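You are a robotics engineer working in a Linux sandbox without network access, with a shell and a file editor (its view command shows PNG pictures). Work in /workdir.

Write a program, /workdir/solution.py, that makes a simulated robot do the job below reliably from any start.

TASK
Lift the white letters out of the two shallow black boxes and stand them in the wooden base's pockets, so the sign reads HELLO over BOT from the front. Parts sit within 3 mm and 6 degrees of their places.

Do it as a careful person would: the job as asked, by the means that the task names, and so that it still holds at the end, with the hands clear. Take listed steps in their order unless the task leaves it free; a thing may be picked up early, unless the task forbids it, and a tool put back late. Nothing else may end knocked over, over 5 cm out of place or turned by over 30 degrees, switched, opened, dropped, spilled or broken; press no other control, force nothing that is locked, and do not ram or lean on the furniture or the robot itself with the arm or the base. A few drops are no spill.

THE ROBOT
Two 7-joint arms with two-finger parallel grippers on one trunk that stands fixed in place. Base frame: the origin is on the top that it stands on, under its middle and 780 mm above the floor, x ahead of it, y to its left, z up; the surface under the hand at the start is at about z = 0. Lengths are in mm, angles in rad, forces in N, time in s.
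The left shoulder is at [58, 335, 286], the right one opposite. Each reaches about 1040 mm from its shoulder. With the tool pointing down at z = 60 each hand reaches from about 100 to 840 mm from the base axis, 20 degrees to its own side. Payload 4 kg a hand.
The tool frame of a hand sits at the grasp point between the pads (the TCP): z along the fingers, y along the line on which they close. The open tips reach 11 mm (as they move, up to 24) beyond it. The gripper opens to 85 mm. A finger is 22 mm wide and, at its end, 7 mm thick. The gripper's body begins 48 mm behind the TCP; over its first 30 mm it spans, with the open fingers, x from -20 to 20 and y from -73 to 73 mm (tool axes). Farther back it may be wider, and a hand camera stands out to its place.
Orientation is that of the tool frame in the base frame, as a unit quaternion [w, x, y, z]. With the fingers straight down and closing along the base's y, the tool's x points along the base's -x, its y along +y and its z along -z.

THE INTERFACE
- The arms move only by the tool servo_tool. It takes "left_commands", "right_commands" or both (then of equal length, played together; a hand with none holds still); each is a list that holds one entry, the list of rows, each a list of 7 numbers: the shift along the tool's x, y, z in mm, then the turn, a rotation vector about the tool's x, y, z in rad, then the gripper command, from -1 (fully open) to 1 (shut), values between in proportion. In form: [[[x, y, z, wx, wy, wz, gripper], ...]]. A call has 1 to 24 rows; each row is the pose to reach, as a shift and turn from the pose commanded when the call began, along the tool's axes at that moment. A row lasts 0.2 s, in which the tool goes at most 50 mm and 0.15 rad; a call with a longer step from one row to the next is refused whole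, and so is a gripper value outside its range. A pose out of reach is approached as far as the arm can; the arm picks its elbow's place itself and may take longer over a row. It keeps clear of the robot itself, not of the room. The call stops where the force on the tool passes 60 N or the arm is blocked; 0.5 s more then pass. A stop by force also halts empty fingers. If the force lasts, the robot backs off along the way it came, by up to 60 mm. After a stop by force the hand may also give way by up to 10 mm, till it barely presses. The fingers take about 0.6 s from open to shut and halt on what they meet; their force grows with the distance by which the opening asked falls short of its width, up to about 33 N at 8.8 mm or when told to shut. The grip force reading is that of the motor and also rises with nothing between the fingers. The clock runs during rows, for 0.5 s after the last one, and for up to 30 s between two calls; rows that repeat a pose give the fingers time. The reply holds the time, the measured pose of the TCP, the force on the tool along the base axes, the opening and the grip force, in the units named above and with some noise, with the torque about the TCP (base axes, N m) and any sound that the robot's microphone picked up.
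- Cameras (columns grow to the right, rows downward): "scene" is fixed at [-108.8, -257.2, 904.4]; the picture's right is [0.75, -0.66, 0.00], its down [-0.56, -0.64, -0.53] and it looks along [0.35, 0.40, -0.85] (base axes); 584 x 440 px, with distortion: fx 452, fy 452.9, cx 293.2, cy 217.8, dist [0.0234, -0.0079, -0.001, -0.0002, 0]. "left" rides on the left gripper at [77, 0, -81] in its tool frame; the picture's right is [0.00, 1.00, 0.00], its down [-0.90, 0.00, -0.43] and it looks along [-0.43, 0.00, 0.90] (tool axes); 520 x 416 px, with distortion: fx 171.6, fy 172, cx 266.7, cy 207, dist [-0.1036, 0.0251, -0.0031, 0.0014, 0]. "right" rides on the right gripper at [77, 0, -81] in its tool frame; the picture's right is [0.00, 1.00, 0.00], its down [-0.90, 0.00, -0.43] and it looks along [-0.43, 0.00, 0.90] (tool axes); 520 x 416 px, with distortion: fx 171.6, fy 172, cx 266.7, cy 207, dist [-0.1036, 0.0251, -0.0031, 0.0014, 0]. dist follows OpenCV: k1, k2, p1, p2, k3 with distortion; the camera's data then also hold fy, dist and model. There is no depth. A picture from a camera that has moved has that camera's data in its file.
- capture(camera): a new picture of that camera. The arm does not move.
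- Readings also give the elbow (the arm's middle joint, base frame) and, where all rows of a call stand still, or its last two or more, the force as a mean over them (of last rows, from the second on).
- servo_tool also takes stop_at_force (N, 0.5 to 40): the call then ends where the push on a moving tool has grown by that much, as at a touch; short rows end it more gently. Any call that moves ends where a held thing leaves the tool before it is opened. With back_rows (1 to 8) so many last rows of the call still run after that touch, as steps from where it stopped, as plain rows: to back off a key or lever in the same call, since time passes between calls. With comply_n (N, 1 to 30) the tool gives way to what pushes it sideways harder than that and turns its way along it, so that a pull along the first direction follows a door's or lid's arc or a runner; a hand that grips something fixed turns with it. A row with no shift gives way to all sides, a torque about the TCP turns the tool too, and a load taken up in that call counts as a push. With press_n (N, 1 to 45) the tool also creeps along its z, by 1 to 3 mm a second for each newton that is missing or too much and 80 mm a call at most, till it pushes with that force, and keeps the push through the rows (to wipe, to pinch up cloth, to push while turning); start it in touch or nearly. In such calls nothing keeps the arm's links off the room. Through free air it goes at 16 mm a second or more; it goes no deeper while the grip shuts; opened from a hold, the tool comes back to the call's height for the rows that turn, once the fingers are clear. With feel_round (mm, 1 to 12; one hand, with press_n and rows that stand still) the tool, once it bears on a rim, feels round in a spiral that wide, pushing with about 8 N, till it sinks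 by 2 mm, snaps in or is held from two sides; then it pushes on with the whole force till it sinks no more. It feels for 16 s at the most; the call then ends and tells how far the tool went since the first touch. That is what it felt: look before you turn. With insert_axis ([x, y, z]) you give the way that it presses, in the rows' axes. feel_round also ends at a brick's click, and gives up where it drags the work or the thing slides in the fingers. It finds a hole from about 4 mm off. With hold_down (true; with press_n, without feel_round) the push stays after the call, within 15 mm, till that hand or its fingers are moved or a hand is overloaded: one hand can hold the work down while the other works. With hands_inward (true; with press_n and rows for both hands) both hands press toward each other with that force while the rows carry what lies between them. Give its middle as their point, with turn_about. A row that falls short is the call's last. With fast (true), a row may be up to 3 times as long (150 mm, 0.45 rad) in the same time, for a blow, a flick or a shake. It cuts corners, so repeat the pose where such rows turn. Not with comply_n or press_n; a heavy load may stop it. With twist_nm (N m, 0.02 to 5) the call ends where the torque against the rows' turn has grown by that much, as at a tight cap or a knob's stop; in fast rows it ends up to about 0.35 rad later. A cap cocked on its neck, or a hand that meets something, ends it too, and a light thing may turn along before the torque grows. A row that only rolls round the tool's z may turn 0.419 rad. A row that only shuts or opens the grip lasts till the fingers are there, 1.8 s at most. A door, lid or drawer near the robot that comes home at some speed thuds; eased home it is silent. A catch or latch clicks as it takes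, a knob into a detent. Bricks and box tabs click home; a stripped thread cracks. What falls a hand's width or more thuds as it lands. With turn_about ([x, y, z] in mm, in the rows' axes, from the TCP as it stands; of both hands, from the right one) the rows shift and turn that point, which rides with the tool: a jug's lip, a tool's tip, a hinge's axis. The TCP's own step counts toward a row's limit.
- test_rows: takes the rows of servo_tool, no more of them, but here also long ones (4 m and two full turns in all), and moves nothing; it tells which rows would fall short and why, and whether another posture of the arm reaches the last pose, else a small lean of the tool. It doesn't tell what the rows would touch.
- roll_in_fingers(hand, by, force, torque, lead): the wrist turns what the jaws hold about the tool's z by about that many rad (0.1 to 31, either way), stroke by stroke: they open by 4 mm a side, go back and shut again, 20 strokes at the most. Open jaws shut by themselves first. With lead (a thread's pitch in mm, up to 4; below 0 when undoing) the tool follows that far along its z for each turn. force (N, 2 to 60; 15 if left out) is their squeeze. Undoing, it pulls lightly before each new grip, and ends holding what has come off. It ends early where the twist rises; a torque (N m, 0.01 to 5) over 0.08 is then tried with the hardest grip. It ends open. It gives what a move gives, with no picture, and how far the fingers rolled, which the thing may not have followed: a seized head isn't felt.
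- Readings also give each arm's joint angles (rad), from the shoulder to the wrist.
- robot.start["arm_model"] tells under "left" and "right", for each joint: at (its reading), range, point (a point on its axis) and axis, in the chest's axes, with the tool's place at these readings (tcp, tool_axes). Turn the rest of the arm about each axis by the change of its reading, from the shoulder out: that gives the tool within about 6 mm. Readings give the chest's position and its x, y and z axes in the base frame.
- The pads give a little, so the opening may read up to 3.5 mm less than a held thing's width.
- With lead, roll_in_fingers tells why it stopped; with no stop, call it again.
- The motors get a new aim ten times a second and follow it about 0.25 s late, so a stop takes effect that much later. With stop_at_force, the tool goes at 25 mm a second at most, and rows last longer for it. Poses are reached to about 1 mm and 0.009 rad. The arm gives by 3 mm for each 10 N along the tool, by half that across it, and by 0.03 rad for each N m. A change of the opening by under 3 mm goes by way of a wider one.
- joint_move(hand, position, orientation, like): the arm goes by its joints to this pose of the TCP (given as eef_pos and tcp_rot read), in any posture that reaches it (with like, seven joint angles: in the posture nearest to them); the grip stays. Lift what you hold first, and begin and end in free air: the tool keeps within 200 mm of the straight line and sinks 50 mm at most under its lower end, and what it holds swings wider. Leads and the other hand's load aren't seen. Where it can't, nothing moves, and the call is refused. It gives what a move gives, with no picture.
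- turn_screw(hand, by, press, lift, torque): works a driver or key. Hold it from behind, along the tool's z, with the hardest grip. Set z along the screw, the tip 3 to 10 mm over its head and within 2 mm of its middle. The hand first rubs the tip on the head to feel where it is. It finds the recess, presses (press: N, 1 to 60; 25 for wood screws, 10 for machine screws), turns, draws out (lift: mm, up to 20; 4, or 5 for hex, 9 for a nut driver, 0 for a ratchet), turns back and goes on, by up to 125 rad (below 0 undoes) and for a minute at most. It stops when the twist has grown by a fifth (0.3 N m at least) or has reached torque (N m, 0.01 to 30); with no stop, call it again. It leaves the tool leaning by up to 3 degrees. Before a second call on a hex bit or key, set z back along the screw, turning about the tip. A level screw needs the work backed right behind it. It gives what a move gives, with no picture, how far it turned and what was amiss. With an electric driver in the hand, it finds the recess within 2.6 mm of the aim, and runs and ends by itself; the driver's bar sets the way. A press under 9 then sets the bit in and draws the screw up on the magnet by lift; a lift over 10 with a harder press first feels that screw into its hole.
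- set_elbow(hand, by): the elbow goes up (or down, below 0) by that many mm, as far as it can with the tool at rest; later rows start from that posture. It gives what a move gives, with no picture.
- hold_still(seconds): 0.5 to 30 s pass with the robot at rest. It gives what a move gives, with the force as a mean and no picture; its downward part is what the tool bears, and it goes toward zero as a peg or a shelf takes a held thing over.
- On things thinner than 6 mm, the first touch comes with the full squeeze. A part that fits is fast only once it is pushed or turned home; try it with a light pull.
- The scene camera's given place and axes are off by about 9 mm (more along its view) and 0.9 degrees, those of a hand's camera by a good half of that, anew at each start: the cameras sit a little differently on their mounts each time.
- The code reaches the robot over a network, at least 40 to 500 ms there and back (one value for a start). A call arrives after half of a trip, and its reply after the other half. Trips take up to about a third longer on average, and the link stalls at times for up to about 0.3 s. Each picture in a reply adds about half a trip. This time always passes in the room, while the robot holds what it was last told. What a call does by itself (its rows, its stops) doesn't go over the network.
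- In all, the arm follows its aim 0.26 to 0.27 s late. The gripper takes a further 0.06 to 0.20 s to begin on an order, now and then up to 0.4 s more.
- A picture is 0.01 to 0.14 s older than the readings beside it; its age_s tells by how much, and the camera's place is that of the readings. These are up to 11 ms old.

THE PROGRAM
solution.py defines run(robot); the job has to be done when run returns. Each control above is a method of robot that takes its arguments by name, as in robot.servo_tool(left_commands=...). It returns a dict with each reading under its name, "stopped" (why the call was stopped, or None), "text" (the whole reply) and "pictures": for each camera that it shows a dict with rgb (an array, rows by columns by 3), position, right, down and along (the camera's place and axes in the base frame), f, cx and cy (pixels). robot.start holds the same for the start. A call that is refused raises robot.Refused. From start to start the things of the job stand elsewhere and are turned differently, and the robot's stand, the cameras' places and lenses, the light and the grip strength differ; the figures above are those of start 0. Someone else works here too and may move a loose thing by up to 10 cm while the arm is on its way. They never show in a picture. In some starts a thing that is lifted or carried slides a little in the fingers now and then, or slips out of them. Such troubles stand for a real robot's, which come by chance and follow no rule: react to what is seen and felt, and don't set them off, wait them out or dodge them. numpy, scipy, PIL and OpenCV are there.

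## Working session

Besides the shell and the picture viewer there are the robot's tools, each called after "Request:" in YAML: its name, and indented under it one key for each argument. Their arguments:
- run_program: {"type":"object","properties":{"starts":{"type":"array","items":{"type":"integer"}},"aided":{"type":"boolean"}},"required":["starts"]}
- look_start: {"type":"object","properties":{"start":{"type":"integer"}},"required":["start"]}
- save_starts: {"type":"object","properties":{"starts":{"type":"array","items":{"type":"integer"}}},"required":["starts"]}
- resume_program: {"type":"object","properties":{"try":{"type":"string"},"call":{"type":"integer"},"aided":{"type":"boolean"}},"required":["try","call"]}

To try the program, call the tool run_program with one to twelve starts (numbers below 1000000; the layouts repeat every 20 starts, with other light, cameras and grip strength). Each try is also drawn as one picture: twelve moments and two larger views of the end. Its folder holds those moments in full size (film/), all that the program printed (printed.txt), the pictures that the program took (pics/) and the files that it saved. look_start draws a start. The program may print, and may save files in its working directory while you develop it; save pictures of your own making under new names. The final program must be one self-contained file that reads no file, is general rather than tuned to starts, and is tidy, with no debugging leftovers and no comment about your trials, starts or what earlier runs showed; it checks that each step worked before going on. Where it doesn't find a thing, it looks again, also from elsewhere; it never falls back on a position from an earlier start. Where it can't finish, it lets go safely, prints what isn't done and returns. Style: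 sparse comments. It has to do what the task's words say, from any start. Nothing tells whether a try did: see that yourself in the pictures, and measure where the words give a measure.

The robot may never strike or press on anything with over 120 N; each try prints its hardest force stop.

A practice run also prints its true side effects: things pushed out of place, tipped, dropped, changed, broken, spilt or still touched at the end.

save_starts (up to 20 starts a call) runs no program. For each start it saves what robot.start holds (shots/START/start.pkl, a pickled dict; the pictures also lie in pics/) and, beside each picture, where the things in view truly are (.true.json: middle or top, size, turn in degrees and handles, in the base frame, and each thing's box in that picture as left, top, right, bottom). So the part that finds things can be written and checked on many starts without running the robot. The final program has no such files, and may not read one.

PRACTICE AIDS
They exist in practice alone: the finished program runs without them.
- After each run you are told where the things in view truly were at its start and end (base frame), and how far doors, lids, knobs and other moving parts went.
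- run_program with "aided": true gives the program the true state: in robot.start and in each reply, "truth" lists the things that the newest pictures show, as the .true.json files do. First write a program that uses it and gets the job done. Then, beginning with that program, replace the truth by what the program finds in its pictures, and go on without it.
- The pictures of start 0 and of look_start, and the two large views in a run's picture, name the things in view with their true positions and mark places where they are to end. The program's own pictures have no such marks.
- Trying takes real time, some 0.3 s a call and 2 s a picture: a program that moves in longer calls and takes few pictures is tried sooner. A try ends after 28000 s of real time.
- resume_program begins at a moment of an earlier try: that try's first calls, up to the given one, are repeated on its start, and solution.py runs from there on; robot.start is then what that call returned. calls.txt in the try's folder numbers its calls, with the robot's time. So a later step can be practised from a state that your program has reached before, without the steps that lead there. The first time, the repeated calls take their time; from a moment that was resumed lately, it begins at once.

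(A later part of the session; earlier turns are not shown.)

```bash
cd /workdir && cat src/f_job.py
```

```text
# ---------------------------------------------------------------- the job

class Job:
    def __init__(self, robot):
        self.arms = [Arm(robot, "left"), Arm(robot, "right")]
        self.scene = None
        self.missing = [kind for kind, _ in SEATS]
        self.fallen = set()
        self.doubts = []
        self.held = self.hold = self.width = None
        self.base_nudged = False
        self.looks = self.inspections = 0

    # ------------------------------------------------ getting about

    def bulk(self, arm):
        """Points on the hand and on what it holds, in the tool's frame."""
        hand = hand_points(arm.opening)
        return np.r_[hand, apply(self.hold, self.held.shape.corners)] if self.held else hand

    def aloft(self, arm, pose):
        return self.scene.raised(pose, self.bulk(arm), 40 if self.held else 22)

    def travel(self, arm, goal):
        step = 30 if self.held else 38
        arm.move(*self.scene.route(arm, self.aloft(arm, arm.pose), self.aloft(arm, goal), self.bulk(arm)), step=step)
        arm.straighten()
        if apart(arm.pose, goal)[0] > 5:
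            arm.move(goal, step=step)

    def park(self, arm):
        if not arm.parked:
            way = arm.parking_way()
            self.travel(arm, way[0])
            arm.opening = OPEN
            arm.move(*way[1:])
            arm.parked = True

    def use(self, arm):
        for other in self.arms:
            if other is not arm:
                self.park(other)
        if arm.parked:
            arm.move(*arm.parking_way()[1::-1])
            arm.parked = False

    def nearest_arm(self, place):
        return min(self.arms, key=lambda arm: span(place, arm.shoulder) + 200 * arm.parked)

    def look(self, arm, target, side, distance, height, lean):
        """A view of the target from about this side, as a list that is empty where the arm can't get there."""
        for turn, farther, tilt in itertools.product((0, 25, -25), (0, 40, -30), (0, 15, -15)):
            rotation = pointing_down(side + turn, lean + tilt)
            eye = np.r_[target[:2], height] + rz(side + turn) @ (distance + farther, 0, 0)
            tool = self.scene.raised(frame(rotation, eye - rotation @ CAMERA_IN_TOOL), hand_points(OPEN), 22)
            if arm.posture(tool) is not None and self.scene.room(apply(tool, hand_points(OPEN))).min() > 0:
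                self.use(arm)
                arm.opening = OPEN
                self.travel(arm, tool)
                return [arm.view()]
        return []

    def look_round(self, arm, place, turn=0):
        outward = heading(place - arm.shoulder) + turn
        return [view for side in (80, 0, -80)
                for view in self.look(arm, place, outward + arm.side * side, 110, 262, -10)]

    def look_at_base(self, arm):
        return [view for side in (0, -90, -150)
                for view in self.look(arm, self.scene.base.place, arm.side * side, 50, 262, 0)]

    # ------------------------------------------------ finding things

    def overview(self):
        """Finds the base from high above, and gives the views."""
        for arm in self.arms:
            arm.move(at_height(arm.pose, max(380, arm.pose[2, 3])))
        for x, y, z, turn in ((260, 230, 340, 0), (300, 180, 400, -35), (240, 280, 380, 35)):
            views = [arm.view() for arm in self.arms
                     if arm.swing(frame(pointing_down(arm.side * turn), (x, arm.side * y, z)))]
            base = find_base(views) if views else None
            if base and base.match > 0.2:
                self.scene = Scene(base, self.arms)
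                return views
        raise Trouble("the wooden base was not found")

    def survey(self):
        high_views = self.overview()
        scene, base = self.scene, self.scene.base
        spots = [find_box(high_views, spot).place for spot in box_spots(high_views, base)]
        base_views, box_views = [], []
        for arm in self.arms[::-1]:
            box_views += [(spot, self.look_round(arm, spot)) for spot in spots if (spot - base.place)[1] * arm.side > 0]
            base_views += self.look_at_base(arm)
        if not base_views or calibrate(base, base_views).match < 0.35:
            raise Trouble("the base's pockets could not be made out")
        scene.into_backdrop = inverse(base.pose)
        for spot, views in box_views:
            if views:
                self.note_box(views, spot)
                self.find_letters(views, spot, thorough=False)

    def note_box(self, views, spot):
        box = find_box(views, spot)
        if box.match > 0.35:
            self.scene.boxes = [other for other in self.scene.boxes if span(other.place, box.place) > 170] + [box]

    def note_base(self, arm):
        """Follows the base, and the letters seated in it, where it has been moved."""
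        base, views = self.scene.base, self.look_at_base(arm)
        self.base_nudged = False
        if views:
            poses = [base.pose @ frame(rz(yaw)) for yaw in range(-44, 45, 2)]
            fit = best_fit(BASE, [base.pose] + sweep(BASE, poses, grid(110, 4), views, 3, 3), views, FIXED_HEIGHT,
                           self.scene.letters, reaches=(6, 4, 3, 2, 2))
            if fit.match > 0.3 and not close(fit.pose, base.pose, 1.2, 0.4):
                for letter in self.scene.letters:
                    if letter.seat is not None:
                        letter.pose = fit.pose @ inverse(base.pose) @ letter.pose
                base.pose = fit.pose

    def explain(self, fit, views, others):
        """Takes the letter as seated, or as resting on a floor, where it is close to that."""
        scene, shape = self.scene, fit.shape
        taken = [other.seat for other in others]
        for seat, (kind, _) in enumerate(SEATS):
            for pose in scene.seat_poses(seat) if kind == fit.kind and seat not in taken else ():
                if close(pose, fit.pose, 10, 20):
                    near, seated = fit_at_seat(kind, pose, views, others)
                    if seated and near.match > fit.match - 0.08:
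                        near.pose, near.seat = shifted(pose, (near.place - pose[:3, 3]) * [1, 1, 0]), seat
                        return near
                    return max(near, fit, key=lambda thing: thing.score)
        rest = max((rest @ turn for rest in shape.rests for turn in shape.symmetries),
                   key=lambda rotation: rotation[2] @ fit.pose[2, :3])
        level = rot(np.cross(fit.pose[:3, :3] @ rest[2], UP)) @ fit.pose[:3, :3]
        for z in scene.floors(fit.place):
            pose = shape.resting(level, np.r_[fit.place[:2], z])
            if close(pose, fit.pose, 3.5, 4.5):
                return refine(Thing(shape, pose, fit.kind), views, RESTING, others)
        return fit

    def find_letters(self, views, centre, thorough):
        """Fits the missing letters to the white things round this place."""
        scene = self.scene

        def upright(kind, spot):
            return fit_resting(kind, np.eye(3), np.r_[spot[:2], BOX_FLOOR], views, scene.others())

        def resting(kind, spot):
            fits = [fit_resting(kind, rest, np.r_[spot[:2], z], views, scene.others())
                    for rest in LETTERS[kind].rests for z in scene.floors(spot)]
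            bonus = 5 if kind in self.fallen else 50
            return max(fits, key=lambda fit: fit.score + bonus * (fit.pose[2, 2] > 0.99))

        def leaning(kind, spot):
            return fit_leaning(kind, spot, views, scene.others())

        for search in (resting, leaning) if thorough else (upright,):
            heights = range(15, 125, 12) if thorough else [BOX_FLOOR + HIGH - 4]
            points, white = white_spots(views, centre, 125, heights, scene.others())
            spots = peaks(points, white * (scene.room(points) > 0), 0.3, 42, min(7, len(self.missing) + 2))
            fits = [search(kind, spot) for spot in spots for kind in sorted(set(self.missing))]
            for fit in sorted(fits, key=lambda fit: -fit.score):
                if thorough and fit.kind in self.missing:
                    fit = self.explain(refine(fit, views, FREE, scene.others()), views, scene.others())
                if fit.kind in self.missing and fit.match > 0.5 and fit.seen > 150 and scene.admits(fit):
                    self.missing.remove(fit.kind)
                    scene.letters.append(fit)

    def recheck(self, letter, views):
        """Brings a known letter up to date, or notes it as missing."""
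        others = self.scene.others(letter)
        fit = self.explain(refine(letter, views, FREE if len(views) > 1 else NEARBY, others), views, others)
        if fit.seen < 100:
            return
        if fit.match > 0.45:
            letter.pose, letter.seat = fit.pose, fit.seat
        else:
            self.scene.letters.remove(letter)
            self.missing.append(letter.kind)

    def review(self, place):
        """Looks round a place, each time from other sides, and brings what is known of it up to date."""
        scene = self.scene
        arm, at_base = self.nearest_arm(place), scene.base.distance(place * [1, 1, 0]) < 40
        if at_base:
            self.note_base(arm)
        views = self.look_round(arm, place, (0, 30, -30)[self.looks % 3])
        self.looks += 1
        if not views:
            return
        if not at_base and all(span(box.place, place) > 200 or rate(box, views, scene.letters).match < 0.3
                               for box in scene.boxes):
            self.note_box(views, place)
        for letter in [letter for letter in scene.letters if span(letter.place, place) < 150]:
            self.recheck(letter, views)
        self.find_letters(views, place, thorough=True)

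    def hiding_places(self, near):
        places = [apply(self.scene.base.pose, (x, y, 0)) for y in (0, -150) for x in (-100, 100, -280, 280, -440, 440)]
        return 2 * ([box.place for box in self.scene.boxes] + sorted(places, key=lambda place: span(place, near)))

    # ------------------------------------------------ handling letters

    def confirm(self, letter, view):
        if view.pose[2, 3] < BASE_TOP or rate(letter, [view], self.scene.others(letter)).seen < 60:
            return
        starts = [letter.pose] + sweep(letter.shape, [letter.pose], grid(30, 2), [view], 1.5, 1)
        fit = best_fit(letter.shape, starts, [view], RESTING, self.scene.others(letter), letter.kind)
        if fit.match < 0.45 or not close(fit.pose, letter.pose, 7, 10):
            raise Trouble(f"the {letter.kind} is not where it was seen")
        letter.pose = fit.pose

    def confirm_neighbours(self, letter, view):
        for other in self.scene.letters:
            if other is not letter and span(other.place, letter.place) < 150:
                fit = refine(other, [view], RESTING, self.scene.others(other))
                if fit.seen > 120 and fit.match < 0.3:
                    raise Trouble(f"the {other.kind} beside the {letter.kind} is not where it was seen")

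    def pick(self, move):
        arm, letter, scene = move.arm, move.letter, self.scene
        self.use(arm)
        arm.opening = move.width + APPROACH_GAP
        self.travel(arm, scene.hover(letter.pose @ move.grasp, arm.opening))
        view = arm.view()
        self.confirm(letter, view)
        self.confirm_neighbours(letter, view)
        tool = letter.pose @ move.grasp
        arm.creep(scene.hover(tool, arm.opening), tool)
        if apart(arm.pose, tool)[0] > 5:
            raise Trouble(f"the fingers met something on the way to the {letter.kind}")
        self.confirm(letter, arm.view())
        arm.grip(SHUT)
        if abs(arm.width - move.width) > 5:
            raise Trouble(f"the fingers did not close on the {letter.kind}")

        # The pads centre and square the letter; only what lies in their plane remains of the error.
        error = inverse(arm.pose) @ letter.pose @ move.grasp
        self.hold = frame(rot(turn_of(error[:3, :3]) * [0, 1, 0]), error[:3, 3] * [1, 0, 1]) @ inverse(move.grasp)
        self.held, self.width = letter, move.width
        scene.letters.remove(letter)

    def track(self, arm, tolerance=2.5):
        """Checks that the letter is still held, and follows it where it has slid."""
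        letter = self.held
        if abs(arm.width - self.width) > 6:
            raise Trouble(f"the {letter.kind} slipped out")
        view = arm.view()
        letter.pose = arm.pose @ self.hold
        fit = fit_in_hand(letter, view, self.scene.others())
        if fit.match > 0.4 and max(apart(fit.pose, letter.pose)) > tolerance:
            letter.pose, self.hold = fit.pose, inverse(arm.pose) @ fit.pose
        return view

    def holding_at(self, pose, rise):
        return shifted(pose, UP * rise) @ inverse(self.hold)

    def height_over(self, arm, pose):
        return (arm.pose @ self.hold)[2, 3] - pose[2, 3]

    def insert(self, arm, pose):
        for attempt in range(4):
            arm.creep(self.holding_at(pose, self.height_over(arm, pose)), self.holding_at(pose, POCKET_DEPTH + 5))
            if not arm.stopped:
                arm.creep(self.holding_at(pose, POCKET_DEPTH + 3), self.holding_at(pose, -6))
            if 3 < self.height_over(arm, pose) < POCKET_DEPTH + 4:
                arm.press_down()
            if attempt and 5 < self.height_over(arm, pose) < POCKET_DEPTH + 4:
                arm.press_down(feel_round=4)
                self.base_nudged = True
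            self.track(arm, 1 if attempt or self.height_over(arm, pose) > 3 else 2.5)
            if self.height_over(arm, pose) < 3.5 and close(self.held.pose, pose, 8, 7):
                return
            arm.move(shifted(arm.pose, UP * 22), step=10)
            self.track(arm, 1)
        raise Trouble(f"the {self.held.kind} did not go into its pocket")

    def let_go(self, arm):
        letter = self.held
        letter.pose = arm.pose @ self.hold
        arm.grip(self.width + RELEASE_GAP)
        self.held = None
        self.scene.letters.append(letter)
        arm.move(self.scene.hover(arm.pose, arm.opening), step=15)
        return letter

    def put_strain(self, arm, pose):
        return self.scene.strain(arm, self.holding_at(pose, 0), self.width, RELEASE_GAP, self.held, pose)

    def check_hold(self, move):
        view = self.track(move.arm)
        if not close(inverse(self.hold), move.grasp, 12, 7) and self.put_strain(move.arm, move.goal.pose) == np.inf:
            raise Trouble(f"the {self.held.kind} has slid too far in the fingers")
        return view

    def put(self, move):
        arm, goal, scene = move.arm, move.goal, self.scene
        self.travel(arm, self.holding_at(goal.pose, 38 if goal.seat is not None else 70))
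        view = self.check_hold(move)
        if goal.seat is None:
            arm.creep(self.holding_at(goal.pose, 60), self.holding_at(goal.pose, -6))
        else:
            if refine(scene.base, [view], NEARBY, scene.letters + [self.held], (3, 2)).match < 0.25:
                raise Trouble("the base is not where it was seen")
            self.insert(arm, goal.pose)
        letter = self.let_go(arm)
        letter.pose, letter.seat = goal.pose, goal.seat
        self.recheck(letter, [arm.view()])
        if letter not in scene.letters or letter.seat != goal.seat:
            raise Trouble(f"the {letter.kind} does not stand as it should")

    def carry_out(self, move):
        arm, start, carried = move.arm, move.letter.pose, False
        try:
            self.pick(move)
            arm.move(self.aloft(arm, arm.pose), step=25)
            self.check_hold(move)
            carried = True
            self.put(move)
            if self.base_nudged:
                self.note_base(arm)
        except Trouble as trouble:
            print("Retrying:", trouble)
            self.scene.failed_grasps.append((move.goal.pose if carried else start) @ move.grasp)
            self.doubts.insert(0, (arm.pose if carried else start)[:3, 3])
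            self.free_hand(arm)

    def set_aside(self, arm):
        """Stands the held letter in a box, or where there is no way there, on what is below it."""
        letter, scene = self.held, self.scene
        rests = [rest @ turn for rest in letter.shape.steady_rests for turn in letter.shape.symmetries]
        goals = [goal for box in scene.boxes for goal in scene.box_goals(letter, box, rests)]
        costs = [goal.cost + lean_costs(inverse(self.hold)[None], goal.pose)[0] + self.put_strain(arm, goal.pose)
                 + 0.5 * slant(-goal.pose[:3, 2]) for goal in goals]
        if min(costs, default=np.inf) < np.inf:
            self.travel(arm, self.holding_at(goals[np.argmin(costs)].pose, 70))
        arm.creep(shifted(arm.pose, -UP * (apply(arm.pose @ self.hold, letter.shape.corners)[:, 2].min() + 5)))
        self.doubts.append(self.let_go(arm).place)

    def free_hand(self, arm):
        """Leaves the hand empty and above everything."""
        for _ in range(2):
            if self.held:
                arm.grip(SHUT)
                if arm.width < self.width - 8 and arm.width < 10:
                    self.missing.append(self.held.kind)
                    self.fallen.add(self.held.kind)
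                    self.held = None
                    self.doubts.insert(0, arm.pose[:3, 3])
                else:
                    with contextlib.suppress(Trouble):
                        self.set_aside(arm)
        if self.held:
            self.let_go(arm)
        if arm.opening == SHUT and arm.width > 10:
            arm.grip(min(OPEN, arm.width + APPROACH_GAP))
        if not arm.parked:
            arm.move(self.scene.hover(arm.pose, arm.opening), step=15)

    # ------------------------------------------------ the whole

    def inspect(self):
        """Looks at the sign from the front and from behind. True where every letter is seated."""
        scene = self.scene
        arm, front = self.nearest_arm(scene.base.place), heading(-scene.base.pose[:3, 1])
        spots = [apply(scene.base.pose, (x, 0, 0)) for x in (-110, 0, 110)]
        views = [view for spot in spots for view in self.look(arm, spot, front, 120, 235, -15)]
        views += [view for spot in spots[::-1] for view in self.look(arm, spot, front + 180, 118, 245, 0)]
        for letter in list(scene.letters) if views else ():
            self.recheck(letter, views)
            if letter not in scene.letters:
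                self.doubts.append(letter.place)
        seated = [letter for letter in scene.letters if letter.seat is not None]
        offsets = [apply(inverse(scene.seat_poses(letter.seat)[0]), letter.place)[0] for letter in seated]
        for letter, offset in zip(seated, offsets):
            if abs(offset - np.median(offsets)) > 1.8:
                letter.seat = None
        self.inspections += 1
        return not scene.empty_seats()

    def work(self):
        self.survey()
        unsearched = self.hiding_places(self.scene.base.place)
        for _ in range(70):
            if self.doubts:
                place = self.doubts[0]
                self.doubts = [other for other in self.doubts if span(other, place) > 50]
                self.review(place)
            elif self.missing and unsearched:
                self.review(unsearched.pop(0))
            elif move := self.scene.next_move():
                all_found = not self.missing
                self.carry_out(move)
                unsearched = self.hiding_places(move.arm.pose[:3, 3]) if all_found else unsearched
            elif self.scene.empty_seats() or self.inspections == 3 or self.inspect():
                return

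    def withdraw(self):
        for arm in self.arms if self.scene else ():
            with contextlib.suppress(Trouble):
                if not arm.parked:
                    self.free_hand(arm)
                    self.park(arm)


def run(robot):
    job = Job(robot)
    try:
        job.work()
    except Trouble as trouble:
        print("Stopped:", trouble)
    job.withdraw()
    empty = job.scene.empty_seats() if job.scene else range(len(SEATS))
    if empty:
        print("Not done:", ", ".join(f"the {SEATS[seat][0]} of {'HELLO' if seat < 5 else 'BOT'}" for seat in empty))
    else:
        print("The sign reads HELLO over BOT.")
```

```bash
cd /workdir && ls runs | tail -20; cat dev_log.py dev_drop.py dev_flip.py ed.py; cat ev.py; cat c1.py; ls runs/012_start510; cat runs/012_start510/printed.txt | tail -30
```

```text
010_start316
010_start317
010_start318
010_start319
011_start400
011_start402
011_start403
011_start405
011_start408
011_start412
011_start415
011_start418
012_start501
012_start504
012_start506
012_start507
012_start509
012_start510
012_start513
012_start517


# ---- dev only
import pickle,inspect,traceback,time
np.set_printoptions(precision=1,suppress=True,linewidth=200)
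_run=run; LOG=[]; JOB=[]; DEV={}
_init=Job.__init__
def init(s,robot): _init(s,robot); JOB.append(s)
Job.__init__=init
def tag(): return '<'.join(f.function for f in inspect.stack(0)[2:9] if f.function not in ('<listcomp>','<module>','work','run','view','_follow','_send','carry_out','wrapped','_run'))
def snapshot():
    j=JOB[0]; sc=j.scene
    if sc is None: return {}
    return dict(base=sc.base.pose,boxes=[b.pose for b in sc.boxes],letters=[(l.kind,l.pose,l.seat) for l in sc.letters],held=j.held and j.held.kind,hold=j.hold,missing=list(j.missing),mounts={a.name:a.mount for a in j.arms})
class Proxy:
    def __init__(s,r): s.r=r; s.Refused=r.Refused; s.n=0; s.truth=None
    def __getattr__(s,n): return getattr(s.r,n)
    def capture(s,camera):
        r=s.r.capture(camera=camera); s.n+=1; a=[a for a in JOB[0].arms if a.name==camera][0]; s.truth=r.get('truth')
        LOG.append(dict(n=s.n,tag=tag(),hand=camera,pic=r['pictures'][camera],truth=r.get('truth'),pose=a.pose,width=a.width,keys=list(r),now=r.get(camera+'_eef_pos'),**snapshot())); return r
    def joint_move(s,**k):
        s.n+=1; r=s.r.joint_move(**k); s.note(r,k['hand'],{}); return r
    def servo_tool(s,**k):
        if s.n>650: raise RuntimeError('dev call limit')
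        s.n+=1; r=s.r.servo_tool(**k); s.note(r,'left' if 'left_commands' in k else 'right',k); return r
    def note(s,r,h,k):
        extra=[l for l in r['text'].split('\n') if not l.startswith(('left_','right_','chest','time','truth','left joints allow','right joints allow'))]
        CALLS.append('%d t%.0f %s %s %s w%.0f F%s J%s %s'%(s.n,r['time_s'],h[0],tag(),np.array(r[h+'_eef_pos']),r[h+'_gripper_width'],np.array(r[h+'_contact_force']),np.array(r[h+'_joint angles']),[e[:200] for e in extra] or ''))
CALLS=[]
def wrap(cls,name,after=None,before=None):
    f=getattr(cls,name)
    def wrapped(*a,**k):
        if before: before(*a,**k)
        r=f(*a,**k)
        if after: after(r,*a,**k)
        return r
    setattr(cls,name,wrapped)
def say(*a): CALLS.append('   '+' '.join(map(str,a)))
wrap(Job,'carry_out',before=lambda s,m:say('==',m.arm.name,m.letter.kind,m.letter.place,'->',m.goal.seat,m.goal.pose[:3,3],'grasp',m.grasp[:3,3],m.width,'lean',slant((m.letter.pose@m.grasp)[:3,2]).round()))
wrap(Job,'recheck',after=lambda r,s,l,v:say('recheck',l.kind,l.place,l.seat,l in s.scene.letters))
wrap(Job,'find_letters',after=lambda r,s,*a,**k:say('found',[(l.kind,l.place.round().tolist(),round(float(l.match),2),round(slant(-l.pose[:3,2]))) for l in s.scene.letters if l.seat is None],'missing',s.missing))
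wrap(Job,'track',after=lambda r,s,a,*x:say('hold',s.hold[:3,3],slant(-s.held.pose[:3,2]).round(1)))
wrap(Job,'note_base',after=lambda r,s,a:say('base',s.scene.base.place,round(heading(s.scene.base.pose[:3,0]),2)),before=lambda s,a:say('base was',s.scene.base.place,round(heading(s.scene.base.pose[:3,0]),2)))
wrap(Job,'review',before=lambda s,p:say('review',p))
def run(robot):
    t=time.process_time(); DEV['robot']=Proxy(robot)
    try: _run(DEV['robot'])
    except Exception: traceback.print_exc(); print(traceback.format_exc())
    finally:
        pickle.dump(LOG,open('log.pkl','wb')); open('trace.txt','w').write('\n'.join(CALLS)+'\n')
        print('calls',DEV['robot'].n,'pics',len(LOG),'cpu',round(time.process_time()-t),'feels',sum('first touch' in c for c in CALLS),'presses',sum('press_down' in c for c in CALLS))

# ---- dev only: deliberate drops
DROPS=1
_put=Job.put
def put(s,move):
    arm,goal=move.arm,move.goal
    if 'rng' not in DEV: DEV['rng']=np.random.default_rng(int(abs(s.scene.base.place.sum())*1000)%99991); DEV['drops']=sorted(DEV['rng'].choice(8,DROPS,replace=False)); DEV['n']=-1
    DEV['n']+=1; rng=DEV['rng']
    if DEV['n'] in DEV['drops']:
        end=s.aloft(arm,s.holding_at(goal.pose,38)); path=arm.path(s.scene.route(arm,s.aloft(arm,arm.pose),end,s.bulk(arm)),30)
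        t=rng.choice([0,rng.random(),rng.random(),rng.random(),rng.random(),1]); k=int(t*(len(path)-1)); arm.move(path[k],step=30)
        arm.grip(s.width+6); arm.grip(SHUT); say('DROP',s.held.kind,round(t,2),arm.pose[:3,3]); print('DROP',s.held.kind,round(t,2),arm.pose[:3,3])
        raise Trouble('dropped on purpose')
    return _put(s,move)
Job.put=put


# ---- dev only: deliberately lay a letter down
_next=Scene.next_move
def next_move(s):
    m=_next(s)
    if 'frng' not in DEV: DEV['frng']=np.random.default_rng(int(abs(s.base.place.sum())*1000)%99989); DEV['flip']=DEV['frng'].integers(2,8)
    if m and m.goal.seat is not None and DEV['flip'] is not None and 8-len(s.empty_seats())>=DEV['flip']:
        L=m.letter; rests=L.shape.steady_rests[1:]
        for i in DEV['frng'].permutation(len(rests)):
            f=s.best_move(L,[g for b in s.boxes for g in s.box_goals(L,b,[rests[i]])])[0]
            if f: DEV['flip']=None; say('FLIP',L.kind,rests[i][2]); print('FLIP',L.kind,rests[i][2]); return f
    return m
Scene.next_move=next_move
A='src/d_arm.py'; J='src/f_job.py'; V='src/c_vision.py'; S='src/c_search.py'; P='src/e_plan.py'; M='src/b_models.py'; D='dev_log.py'
def sub(path,old,new):
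    s=open(path).read(); assert s.count(old)==1,(path,s.count(old),old); open(path,'w').write(s.replace(old,new))
def between(path,a,b,new):
    s=open(path).read(); i=s.index(a); j=s.index(b,i); open(path,'w').write(s[:i]+new+s[j:])
import sys,pickle,re
run=sys.argv[1]; L=pickle.load(open(run+'/log.pkl','rb')); byn={l['n']:l for l in L}
n=0; last=None; lim=int(sys.argv[2]) if len(sys.argv)>2 else 60; k=0; on=False
for line in open(run+'/trace.txt'):
    m=re.match(r'(\d+) ',line)
    if m: n=int(m[1]); continue
    w=line.split()[0]
    if w in('DROP','FLIP'): on=True
    if w in('hold','recheck','base') or not on: continue
    if w=='found':
        T={(t['name'][-1],*t['centre'],t['yaw'],t['tilt']) for l in L if n-6<=l['n']<=n+1 for t in l['truth'] or [] if t['size'][1]==34 and t['name'][-1] in 'helobt' and (t['tilt'] or t['centre'][2] not in(46,100,66))}
        line=line.rstrip()[-200:]+' TRUTH '+str(T)
    print(n,line.strip()[:330]); k+=1
    if k>lim: break
from lib import *
L,arms=views_of('012_start506'); byn={l['n']:l for l in L}
print([(l['n'],[ (t['centre'],t['tilt']) for t in traw(l) if t['name'][-1]=='o' and t['centre'][2]>90]) for l in L if 100<l['n']<440 and ('review' not in l['tag'] or l['n']%5==0)])
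for n,pos in ((367,[297.5,-246.3,98.6]),(379,[294.6,-251,85.5]),(405,[295.1,-249.6,71.9])):
    l=byn[n]; T=frame(l['pose'][:3,:3],pos); O=Thing(LETTERS['O'],frame(rz(-90),[356,-57,100])); pts=apply(inverse(T),apply(O.pose,O.shape.points))
    h=hand_points(45); d=O.distance(apply(T,h)); print(n,'axes',T[:3,:3].T.round(2).tolist(),'model gap',d.min().round(1),h[d.argmin()])
    r=np.hypot(pts[:,0],pts[:,1]); print('  nearest O pts in tool frame',pts[np.argsort(r)[:3]].round().tolist(),r.min())
    B=Thing(BASE,l['base']); d=B.distance(apply(T,h)); print('  base gap',d.min().round(1),h[d.argmin()], 'box', min(Thing(BOX,b).distance(apply(T,h)).min() for b in l['boxes']))
calls.txt
film
film.png
log.pkl
pics
printed.txt
solution.py
trace.txt
FLIP O [0. 1. 0.]
Retrying: the O does not stand as it should
Stopped: the right arm did not arrive (out of reach)
Not done: the H of HELLO, the E of HELLO, the L of HELLO, the L of HELLO, the O of HELLO, the B of BOT
calls 107 pics 31 cpu 62 feels 0 presses 0
```

```bash
cd /workdir && cat lib.py p2.py p3.py; tail -60 runs/012_start510/trace.txt 2>/dev/null | cut -c1-220
```

```text
import pickle,time,glob
import numpy as np
exec(''.join(open('/workdir/src/'+f).read() for f in ('a_head.py','b_models.py','c_vision.py','c_search.py','d_arm.py','e_plan.py','f_job.py')))
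from mont import mont
np.set_printoptions(precision=2,suppress=True,linewidth=200)
RUNS=['005_start7']+['007_start%d'%s for s in (101,113,114,119,110,117)]
class FA:
    def __init__(s,n): s.name=n; s.mount=np.zeros(6)
def load(run): 
    L=pickle.load(open('/workdir/runs/%s/log.pkl'%run,'rb')); arms={h:FA(h) for h in('left','right')}
    return L,arms
def mkview(l,arms):
    a=arms[l['hand']]; a.pose=l['pose']; a.width=l['width']; return View(a,l['pic'])
def tletters(l): return [Thing(LETTERS[t['name'][-1].upper()],frame(rz(t['yaw']),t['centre']),t['name'][-1].upper()) for t in l['truth'] if t['size'][1]==34 and t['name'][-1] in 'helobt']
def tbase(L):
    b=[t for l in L[:8] for t in l['truth'] if t['name']=='stepped sign base'][0]
    return Thing(BASE,frame(rz(b['yaw']),[*b['centre'][:2],0]))
def draw(view,things,others=(),z=2,crop=None):
    im=cv2.resize(np.uint8((view.grey/255)**.7*255),None,fx=z,fy=z,interpolation=cv2.INTER_CUBIC); im=np.dstack([im]*3)
    for t in things:
        o=[x for x in others if x is not t and np.linalg.norm(x.place-t.place)>12]
        _,px,n,_,_=expected_edges(t.shape,t.pose,view,o); _,_,off,cl,_=matched_edges(t,view,2,o)
        for p,e,c in zip(px,off,cl):
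            cv2.circle(im,tuple(np.int32(((p+.5)*z-.5)*8)),6,(0,255,0) if c>.5 and abs(e)<1 else (255,0,0),-1,cv2.LINE_AA,3)
    if crop is not None:
        c=np.int32(view.project(crop[0])*z); r=crop[1]*z; im=cv2.copyMakeBorder(im,r,r,r,r,cv2.BORDER_CONSTANT); c=c.clip(0,[650*z,400*z]); im=im[c[1]:c[1]+2*r,c[0]:c[0]+2*r]
    return im
import json
def layout(n):
    s=pickle.load(open('/workdir/shots/%d/start.pkl'%n,'rb'))
    class R: start=s
    arms=[Arm(R,'left'),Arm(R,'right')]; T={}
    for f in glob.glob('/workdir/shots/%d/pics/*.true.json'%n):
        for t in json.load(open(f))['things']: T[t['name'],tuple(t['centre'])]=t
    T=list(T.values()); b=([t for t in T if t['name']=='stepped sign base']+[dict(yaw=-90,centre=[t['centre'][0]-246,t['centre'][1]+68]) for t in T if t['name']=='letter m']+[dict(yaw=-90,centre=[t['centre'][0]-235,t['centre'][1]-205]) for t in T if t['name']=='sign leaflet'])[0]
    sc=Scene(Thing(BASE,frame(rz(b['yaw']),[*b['centre'][:2],0])),arms); sc.letters=tletters({'truth':T})
    sc.boxes=[Thing(BOX,frame(rz(t['yaw']),[*t['centre'][:2],0])) for t in T if t['name']=='shallow letter box']
    for side in (1,-1):
        P=np.array([l.place for l in sc.letters if (l.place[1]-sc.base.place[1])*side>0]); c=P.mean(0)
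        if not any(np.linalg.norm(b.place[:2]-c[:2])<90 for b in sc.boxes):
            d=P-c; yaw=np.degrees(np.angle(np.sum((d[:,0]+1j*d[:,1])**4)))/4-45; sc.boxes.append(Thing(BOX,frame(rz(yaw),[*c[:2],0])))
    return sc
def setarm(a,pose):
    a.pose=pose; j=a.posture(pose)
    if j is not None: a.joints=j
def simulate(sc,steps=16):
    out=[]; sc.arms[1].parked=True
    for step in range(steps):
        if not [l for l in sc.letters if l.seat is None]: break
        t=time.time(); m=sc.next_move(); t=time.time()-t
        if m is None: out.append('STUCK '+''.join(l.kind for l in sc.letters if l.seat is None)); break
        for a in sc.arms: a.parked=a is not m.arm
        L=m.letter; pick,put=L.pose@m.grasp,m.goal.pose@m.grasp
        s1=sc.strain(m.arm,pick,m.width,11,L,L.pose); s2=sc.strain(m.arm,put,m.width,7,L,m.goal.pose)
        sc.letters.remove(L); pts=np.r_[hand_points(m.width),apply(inverse(m.grasp),L.shape.corners)]
        a=m.arm; st,en=sc.raised(pick,pts,40),sc.raised(put,pts,40); setarm(a,st); r=sc.route(a,st,en,pts)
        bad=sum(a.posture(p) is None or sc.room(apply(p,pts)).min()<0 for p in a.path(r))
        out.append('%s%s>%s(%d,%d l%d/%d s%d/%d%s%s%s)'%(a.name[0],L.kind,m.goal.seat,m.grasp[0,3],m.grasp[2,3],slant(pick[:3,2]),slant(put[:3,2]),s1,s2,' via' if len(r)>2 else '',' BAD%d'%bad if bad else '',' t%.0f'%t if t>2 else ''))
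        L.pose=m.goal.pose; L.seat=m.goal.seat; sc.letters.append(L)
    return out
OFF=np.array([-.3,.55,0])
def views_of(run):
    """yield (log entry, view) with calibrated mounts"""
    L,arms=load(run)
    m=L[-1]['mounts'] if 'mounts' in L[-1] else pickle.load(open('/workdir/mounts.pkl','rb'))[run][0]
    for h in arms: arms[h].mount=m[h]
    return L,arms
def traw(l): return [t for t in l['truth'] if t['size'][1]==34 and t['name'][-1] in 'helobt']
from lib import *
for n in range(20):
    sc=layout(n); print(n,sc.base.place[:2],len(sc.letters),len(sc.boxes),' '.join(simulate(sc)),flush=True)
from lib import *
import sys
for seed in range(int(sys.argv[1]),int(sys.argv[2])):
    rng=np.random.default_rng(seed); n=rng.integers(20); sc=layout(n); k=rng.integers(8); simulate(sc,k)
    L=sc.next_move().letter; sc.letters.remove(L); home=L.place.copy(); seat=sc.seat_goals(L)[0].pose[:3,3]
    while True:
        t=rng.choice([0,rng.random(),rng.random(),1]); p=home+(seat-home)*t+rng.normal(0,45,3); f=sc.floors(p)
        z=rng.choice(f); rest=L.shape.rests[rng.integers(len(L.shape.rests))]
        L.pose=L.shape.resting(rz(rng.random()*360)@rest,np.r_[p[:2],z]); pts=apply(L.pose,L.shape.points)
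        under=np.r_[p[:2],z-1]
        ok=z==0 or min(t.distance(under[None])[0] for t in [sc.base]+sc.boxes)<0
        if ok and sc.clearance(pts+UP*1.5)>1 and sc.room(pts).min()>-12: break
    sc.letters.append(L); loc=apply(inverse(sc.base.pose),L.place); t=time.time()
    out=simulate(sc)
    print(seed,'lay',n,'k',k,L.kind,'up',rest[2].round(1),'at',L.place.round(),'local',loc.round(),'t%.0f'%(time.time()-t),' '.join(o for o in out if o[1]==L.kind or 'STUCK' in o or 'BAD' in o),flush=True)
46 t162 l servo_tool<move<travel<pick [202.3 200.1 141.7] w45 F[-0.7 -0.3 -0.8] J[1.1 0.1 0.3 2.4 0.1 0.8 0.6] 
47 t163 l servo_tool<move<travel<pick [203.4 198.9 136.1] w45 F[-0.9 -0.3 -0.3] J[1.2 0.1 0.4 2.4 0.1 0.7 0.6] 
49 t168 l servo_tool<creep<pick [202.9 197.6  84.5] w45 F[ 0.2 -0.2  0.7] J[1.1 0.3 0.3 2.5 0.  0.5 0.6] 
51 t171 l servo_tool<grip<pick [202.8 197.6  84.6] w34 F[ 0.1 -1.2  0.1] J[1.1 0.3 0.3 2.5 0.  0.5 0.6] 
52 t173 l servo_tool<move [202.4 195.9 184.3] w34 F[-0.1 -0.7  0.6] J[1.2 0.  0.3 2.3 0.1 1.  0.5] 
   hold [-0.7  0.  17.7] 0.2
54 t177 l servo_tool<move<travel<put<put [173.2 -74.5 182.4] w34 F[ 0.   0.2 -0.5] J[ 1.5  0.5  0.2  1.6 -0.1  1.2  0.3] 
55 t179 l servo_tool<move<travel<put<put [173.4 -74.  102.2] w34 F[ 0.4 -0.4 -0.4] J[ 1.4  0.6  0.2  1.7 -0.1  1.   0.3] 
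   hold [-0.7  0.  17.7] 0.1
57 t182 l servo_tool<creep<insert<put<put [173.2 -72.2  76.9] w34 F[0.6 0.2 0.1] J[ 1.4  0.7  0.2  1.8 -0.1  0.9  0.3] 
58 t184 l servo_tool<creep<insert<put<put [172.7 -73.1  64.4] w34 F[-0.3 -0.6  0.3] J[ 1.4  0.7  0.2  1.8 -0.1  0.9  0.3] ["stopped in row 6 (left hand): the force on the tool changed by as much as was asked; the command
   hold [-0.7  0.  17.7] 0.2
60 t187 l servo_tool<grip<let_go<put<put [172.7 -73.1  64.4] w41 F[0.  0.4 0.2] J[ 1.4  0.7  0.2  1.8 -0.1  0.9  0.3] 
61 t189 l servo_tool<move<let_go<put<put [172.7 -72.8 118.7] w41 F[ 0.3 -0.1 -0.7] J[ 1.4  0.6  0.2  1.7 -0.1  1.   0.3] 
   recheck O [172.8 -70.4  46. ] 6 True
   == left T [282.9 288.7  66.4] -> 7 [ 173.3 -138.5   46. ] grasp [ 1.6  0.  17.9] 34 lean 5.0
63 t195 l servo_tool<move<travel<pick [282.  286.9 142.1] w45 F[0.2 0.2 0.6] J[0.7 0.1 0.4 2.4 0.1 0.7 1.3] 
64 t196 l servo_tool<move<travel<pick [282.2 286.6 136.4] w45 F[ 0.4 -0.6 -0.9] J[0.7 0.1 0.4 2.4 0.1 0.6 1.3] 
66 t201 l servo_tool<creep<pick [283.6 287.2  85. ] w45 F[ 0.2 -1.1  0.7] J[ 0.6  0.3  0.4  2.5 -0.1  0.4  1.4] 
68 t204 l servo_tool<grip<pick [283.7 287.1  85.2] w34 F[ 0.3 -0.8  0.9] J[ 0.6  0.3  0.4  2.5 -0.1  0.4  1.4] 
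69 t206 l servo_tool<move [282.1 287.9 185.1] w34 F[0.4 0.2 0.4] J[ 0.7 -0.   0.4  2.3  0.1  0.9  1.2] 
   hold [-0.5  0.  18.9] 0.5
71 t212 l servo_tool<move<travel<put<put [ 173.2 -139.6  183.9] w34 F[ 0.4 -0.4  0.7] J[ 1.4  0.6  0.1  1.5 -0.   1.2  0.3] 
72 t214 l servo_tool<move<travel<put<put [ 175.5 -139.5  101. ] w34 F[-0.8 -0.4 -0.5] J[ 1.4  0.7  0.1  1.6 -0.   1.   0.3] 
   hold [-0.5  0.  18.9] 0.2
74 t217 l servo_tool<creep<insert<put<put [ 175.1 -140.7   76.8] w34 F[-1.1  0.7  0.2] J[ 1.4  0.7  0.1  1.6 -0.   0.9  0.3] 
75 t220 l servo_tool<creep<insert<put<put [ 172.9 -140.7   65.3] w34 F[0.3 1.6 0.7] J[ 1.4  0.7  0.1  1.6 -0.   0.9  0.3] ["stopped in row 6 (left hand): the force on the tool changed by as much as was asked; the command
   hold [ 0.5  0.1 19.7] 2.7
77 t222 l servo_tool<grip<let_go<put<put [ 173.6 -141.3   65.1] w41 F[ 0.3 -0.7 -0.3] J[ 1.4  0.7  0.1  1.6 -0.   0.9  0.3] 
78 t224 l servo_tool<move<let_go<put<put [ 174.  -140.9  117.8] w41 F[ 0.2  0.2 -0.8] J[ 1.4  0.7  0.   1.6 -0.   1.   0.2] 
   recheck T [ 172.7 -139.1   46. ] 7 True
   FLIP O [0. 1. 0.]
   == right O [ 273.3 -386.1   65.9] -> None [245.2 203.3  53. ] grasp [ 0.  18.8 23.4] 60 lean 35.0
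80 t233 l servo_tool<move<travel<park<use [259.8 331.  317.6] w41 F[ 0.2 -0.8  0. ] J[ 0.9 -0.4  0.6  2.1  0.2  1.4 -0.4] 
81 t234 l servo_tool<move<straighten<travel<park [260.1 331.1 332.7] w41 F[-0.1  0.3  0.6] J[ 0.9 -0.4  0.6  2.   0.2  1.4 -0.4] 
82 t238 l joint_move<swing<straighten<travel<park<use<pick [259.6 331.5 333.6] w41 F[ 0.3 -0.4 -1. ] J[-0.  -0.3  0.   2.  -0.   1.4  0. ] 
83 t239 l servo_tool<move<travel<park<use [260.3 330.2 320.4] w41 F[ 0.   0.  -0.5] J[-0.  -0.3 -0.   2.  -0.   1.4  0. ] 
84 t244 l servo_tool<move<park<use<pick [ 24.5 526.9 339.9] w85 F[ 1.1 -0.1  0.4] J[-0.8 -0.4  0.6  2.   0.2  1.5 -0.4] 
85 t250 r servo_tool<move<use<pick [ 261.8 -328.2  317.8] w85 F[-0.1 -0.1  0.1] J[ 0.4 -0.3  0.3  2.   0.1  1.4 -0.1] 
86 t255 r servo_tool<move<travel<pick [ 275.5 -369.9  140.3] w71 F[0.3 0.2 0. ] J[0.7 0.4 0.2 2.4 0.5 0.9 0.5] 
87 t256 r servo_tool<move<travel<pick [ 274.2 -367.5  130.6] w71 F[-0.2 -0.2 -0.9] J[0.7 0.4 0.2 2.4 0.5 0.8 0.5] 
89 t260 r servo_tool<creep<pick [ 278.2 -367.    88.5] w71 F[0.2 0.8 0.1] J[0.7 0.5 0.2 2.4 0.6 0.7 0.4] 
91 t263 r servo_tool<grip<pick [ 278.6 -366.6   87.8] w60 F[-0.3 -0.1 -0.3] J[0.7 0.5 0.2 2.4 0.6 0.7 0.4] 
92 t265 r servo_tool<move [ 278.7 -366.7  188. ] w60 F[ 0.2  0.1 -0.3] J[0.7 0.2 0.2 2.3 0.5 1.1 0.6] 
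   hold [-4.4  0.  29.9] 1.0
94 t272 r servo_tool<move<travel<put<put [263.  -14.  176.9] w60 F[-0.2  0.3 -0.8] J[ 0.9  0.3 -0.1  1.9  0.1  0.9 -0.5] 
95 t278 r servo_tool<move<travel<put<put [221.5 202.8 177.1] w60 F[-0.3  0.7  0.3] J[ 1.8  0.8  0.1  1.5  1.   1.2 -2.3] 
96 t280 r servo_tool<move<travel<put<put [224.1 202.5 142.6] w60 F[-0.1 -0.8 -0.3] J[ 1.8  0.9  0.1  1.5  1.   1.2 -2.3] 
   hold [-4.4  0.  29.9] 90.2
98 t283 r servo_tool<creep<put<put [222.5 202.9 131.9] w60 F[ 0.3  0.4 -0.2] J[ 1.8  0.9  0.1  1.5  1.   1.2 -2.4] ["stopped in row 7 (right hand): the force on the tool changed by as much as was asked; the commanded pos
99 t285 r servo_tool<grip<let_go<put<put [222.9 202.4 132.6] w67 F[ 0.4 -0.8  0.1] J[ 1.8  0.9  0.1  1.5  1.   1.2 -2.4] 
100 t286 r servo_tool<move<let_go<put<put [222.4 202.6 165.3] w67 F[ 0.  -0.5 -1.1] J[ 1.8  0.9  0.1  1.5  1.   1.2 -2.3] 
   recheck O [245.2 203.3  53. ] None False
102 t288 r servo_tool<move<free_hand [222.4 203.2 166.5] w67 F[-0.2  0.3 -0.5] J[ 1.8  0.9  0.1  1.5  1.   1.2 -2.3] 
   review [222.4 202.6 165.3]
103 t290 r servo_tool<move<travel<park<use [222.2 203.5 233.7] w67 F[ 0.6 -0.7 -0.8] J[ 1.8  0.8  0.1  1.4  1.   1.3 -2.2] ['right hand out of reach, approached as far as the arm can: row 4 (row 4: the arm would meet the
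104 t292 r servo_tool<move<free_hand<withdraw [222.  203.4 233.5] w67 F[0.8 0.3 0.1] J[ 1.8  0.8  0.1  1.4  1.   1.3 -2.2] 
105 t297 r servo_tool<move<travel<park<withdraw [ 511.4 -324.3  319.8] w67 F[ 0.8 -0.3  0.9] J[ 0.1  0.3  0.1  1.4 -0.   1.4  0. ] 
106 t300 r servo_tool<move<travel<park<withdraw [ 258.6 -329.1  321.9] w67 F[-0.3 -0.4 -0.4] J[ 0.1 -0.3  0.   2.   0.   1.4 -0. ] 
107 t306 r servo_tool<move<park<withdraw [  22.7 -527.3  341.2] w86 F[-0.4 -0.3  0.6] J[-0.7 -0.4  0.6  2.   0.3  1.5 -0.5] 
```

```bash
cd /workdir && ls runs/012_start510/film; grep -n "^98\|^103" runs/012_start510/trace.txt; grep -n "met something" -B2 runs/012_start517/printed.txt; grep -n "creep<pick" runs/012_start517/trace.txt | grep stopped | cut -c1-260; grep -c . runs/012_start517/trace.txt
```

```text
00_0s.png
01_28s.png
02_39s.png
03_63s.png
04_76s.png
05_96s.png
06_115s.png
07_171s.png
08_195s.png
09_233s.png
10_263s.png
11_306s.png
84:98 t283 r servo_tool<creep<put<put [222.5 202.9 131.9] w60 F[ 0.3  0.4 -0.2] J[ 1.8  0.9  0.1  1.5  1.   1.2 -2.4] ["stopped in row 7 (right hand): the force on the tool changed by as much as was asked; the commanded pose now lies on the row's line, as far along as the tool got"]
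90:103 t290 r servo_tool<move<travel<park<use [222.2 203.5 233.7] w67 F[ 0.6 -0.7 -0.8] J[ 1.8  0.8  0.1  1.4  1.   1.3 -2.2] ['right hand out of reach, approached as far as the arm can: row 4 (row 4: the arm would meet the other arm; short by 23.0 mm and 0.0 rad)']
2-Retrying: dropped on purpose
3-FLIP B [-1.   0.  -0.2]
4:Retrying: the fingers met something on the way to the B
123:137 t398 r servo_tool<creep<pick [ 252.3 -269.7  109.7] w45 F[-1.   0.1  1.3] J[ 1.1  0.8 -0.   2.1  0.5  1.2  0.1] ["stopped in row 18 (right hand): the force on the tool changed by as much as was asked; the commanded pose now lies on the row's line, as f
260
```

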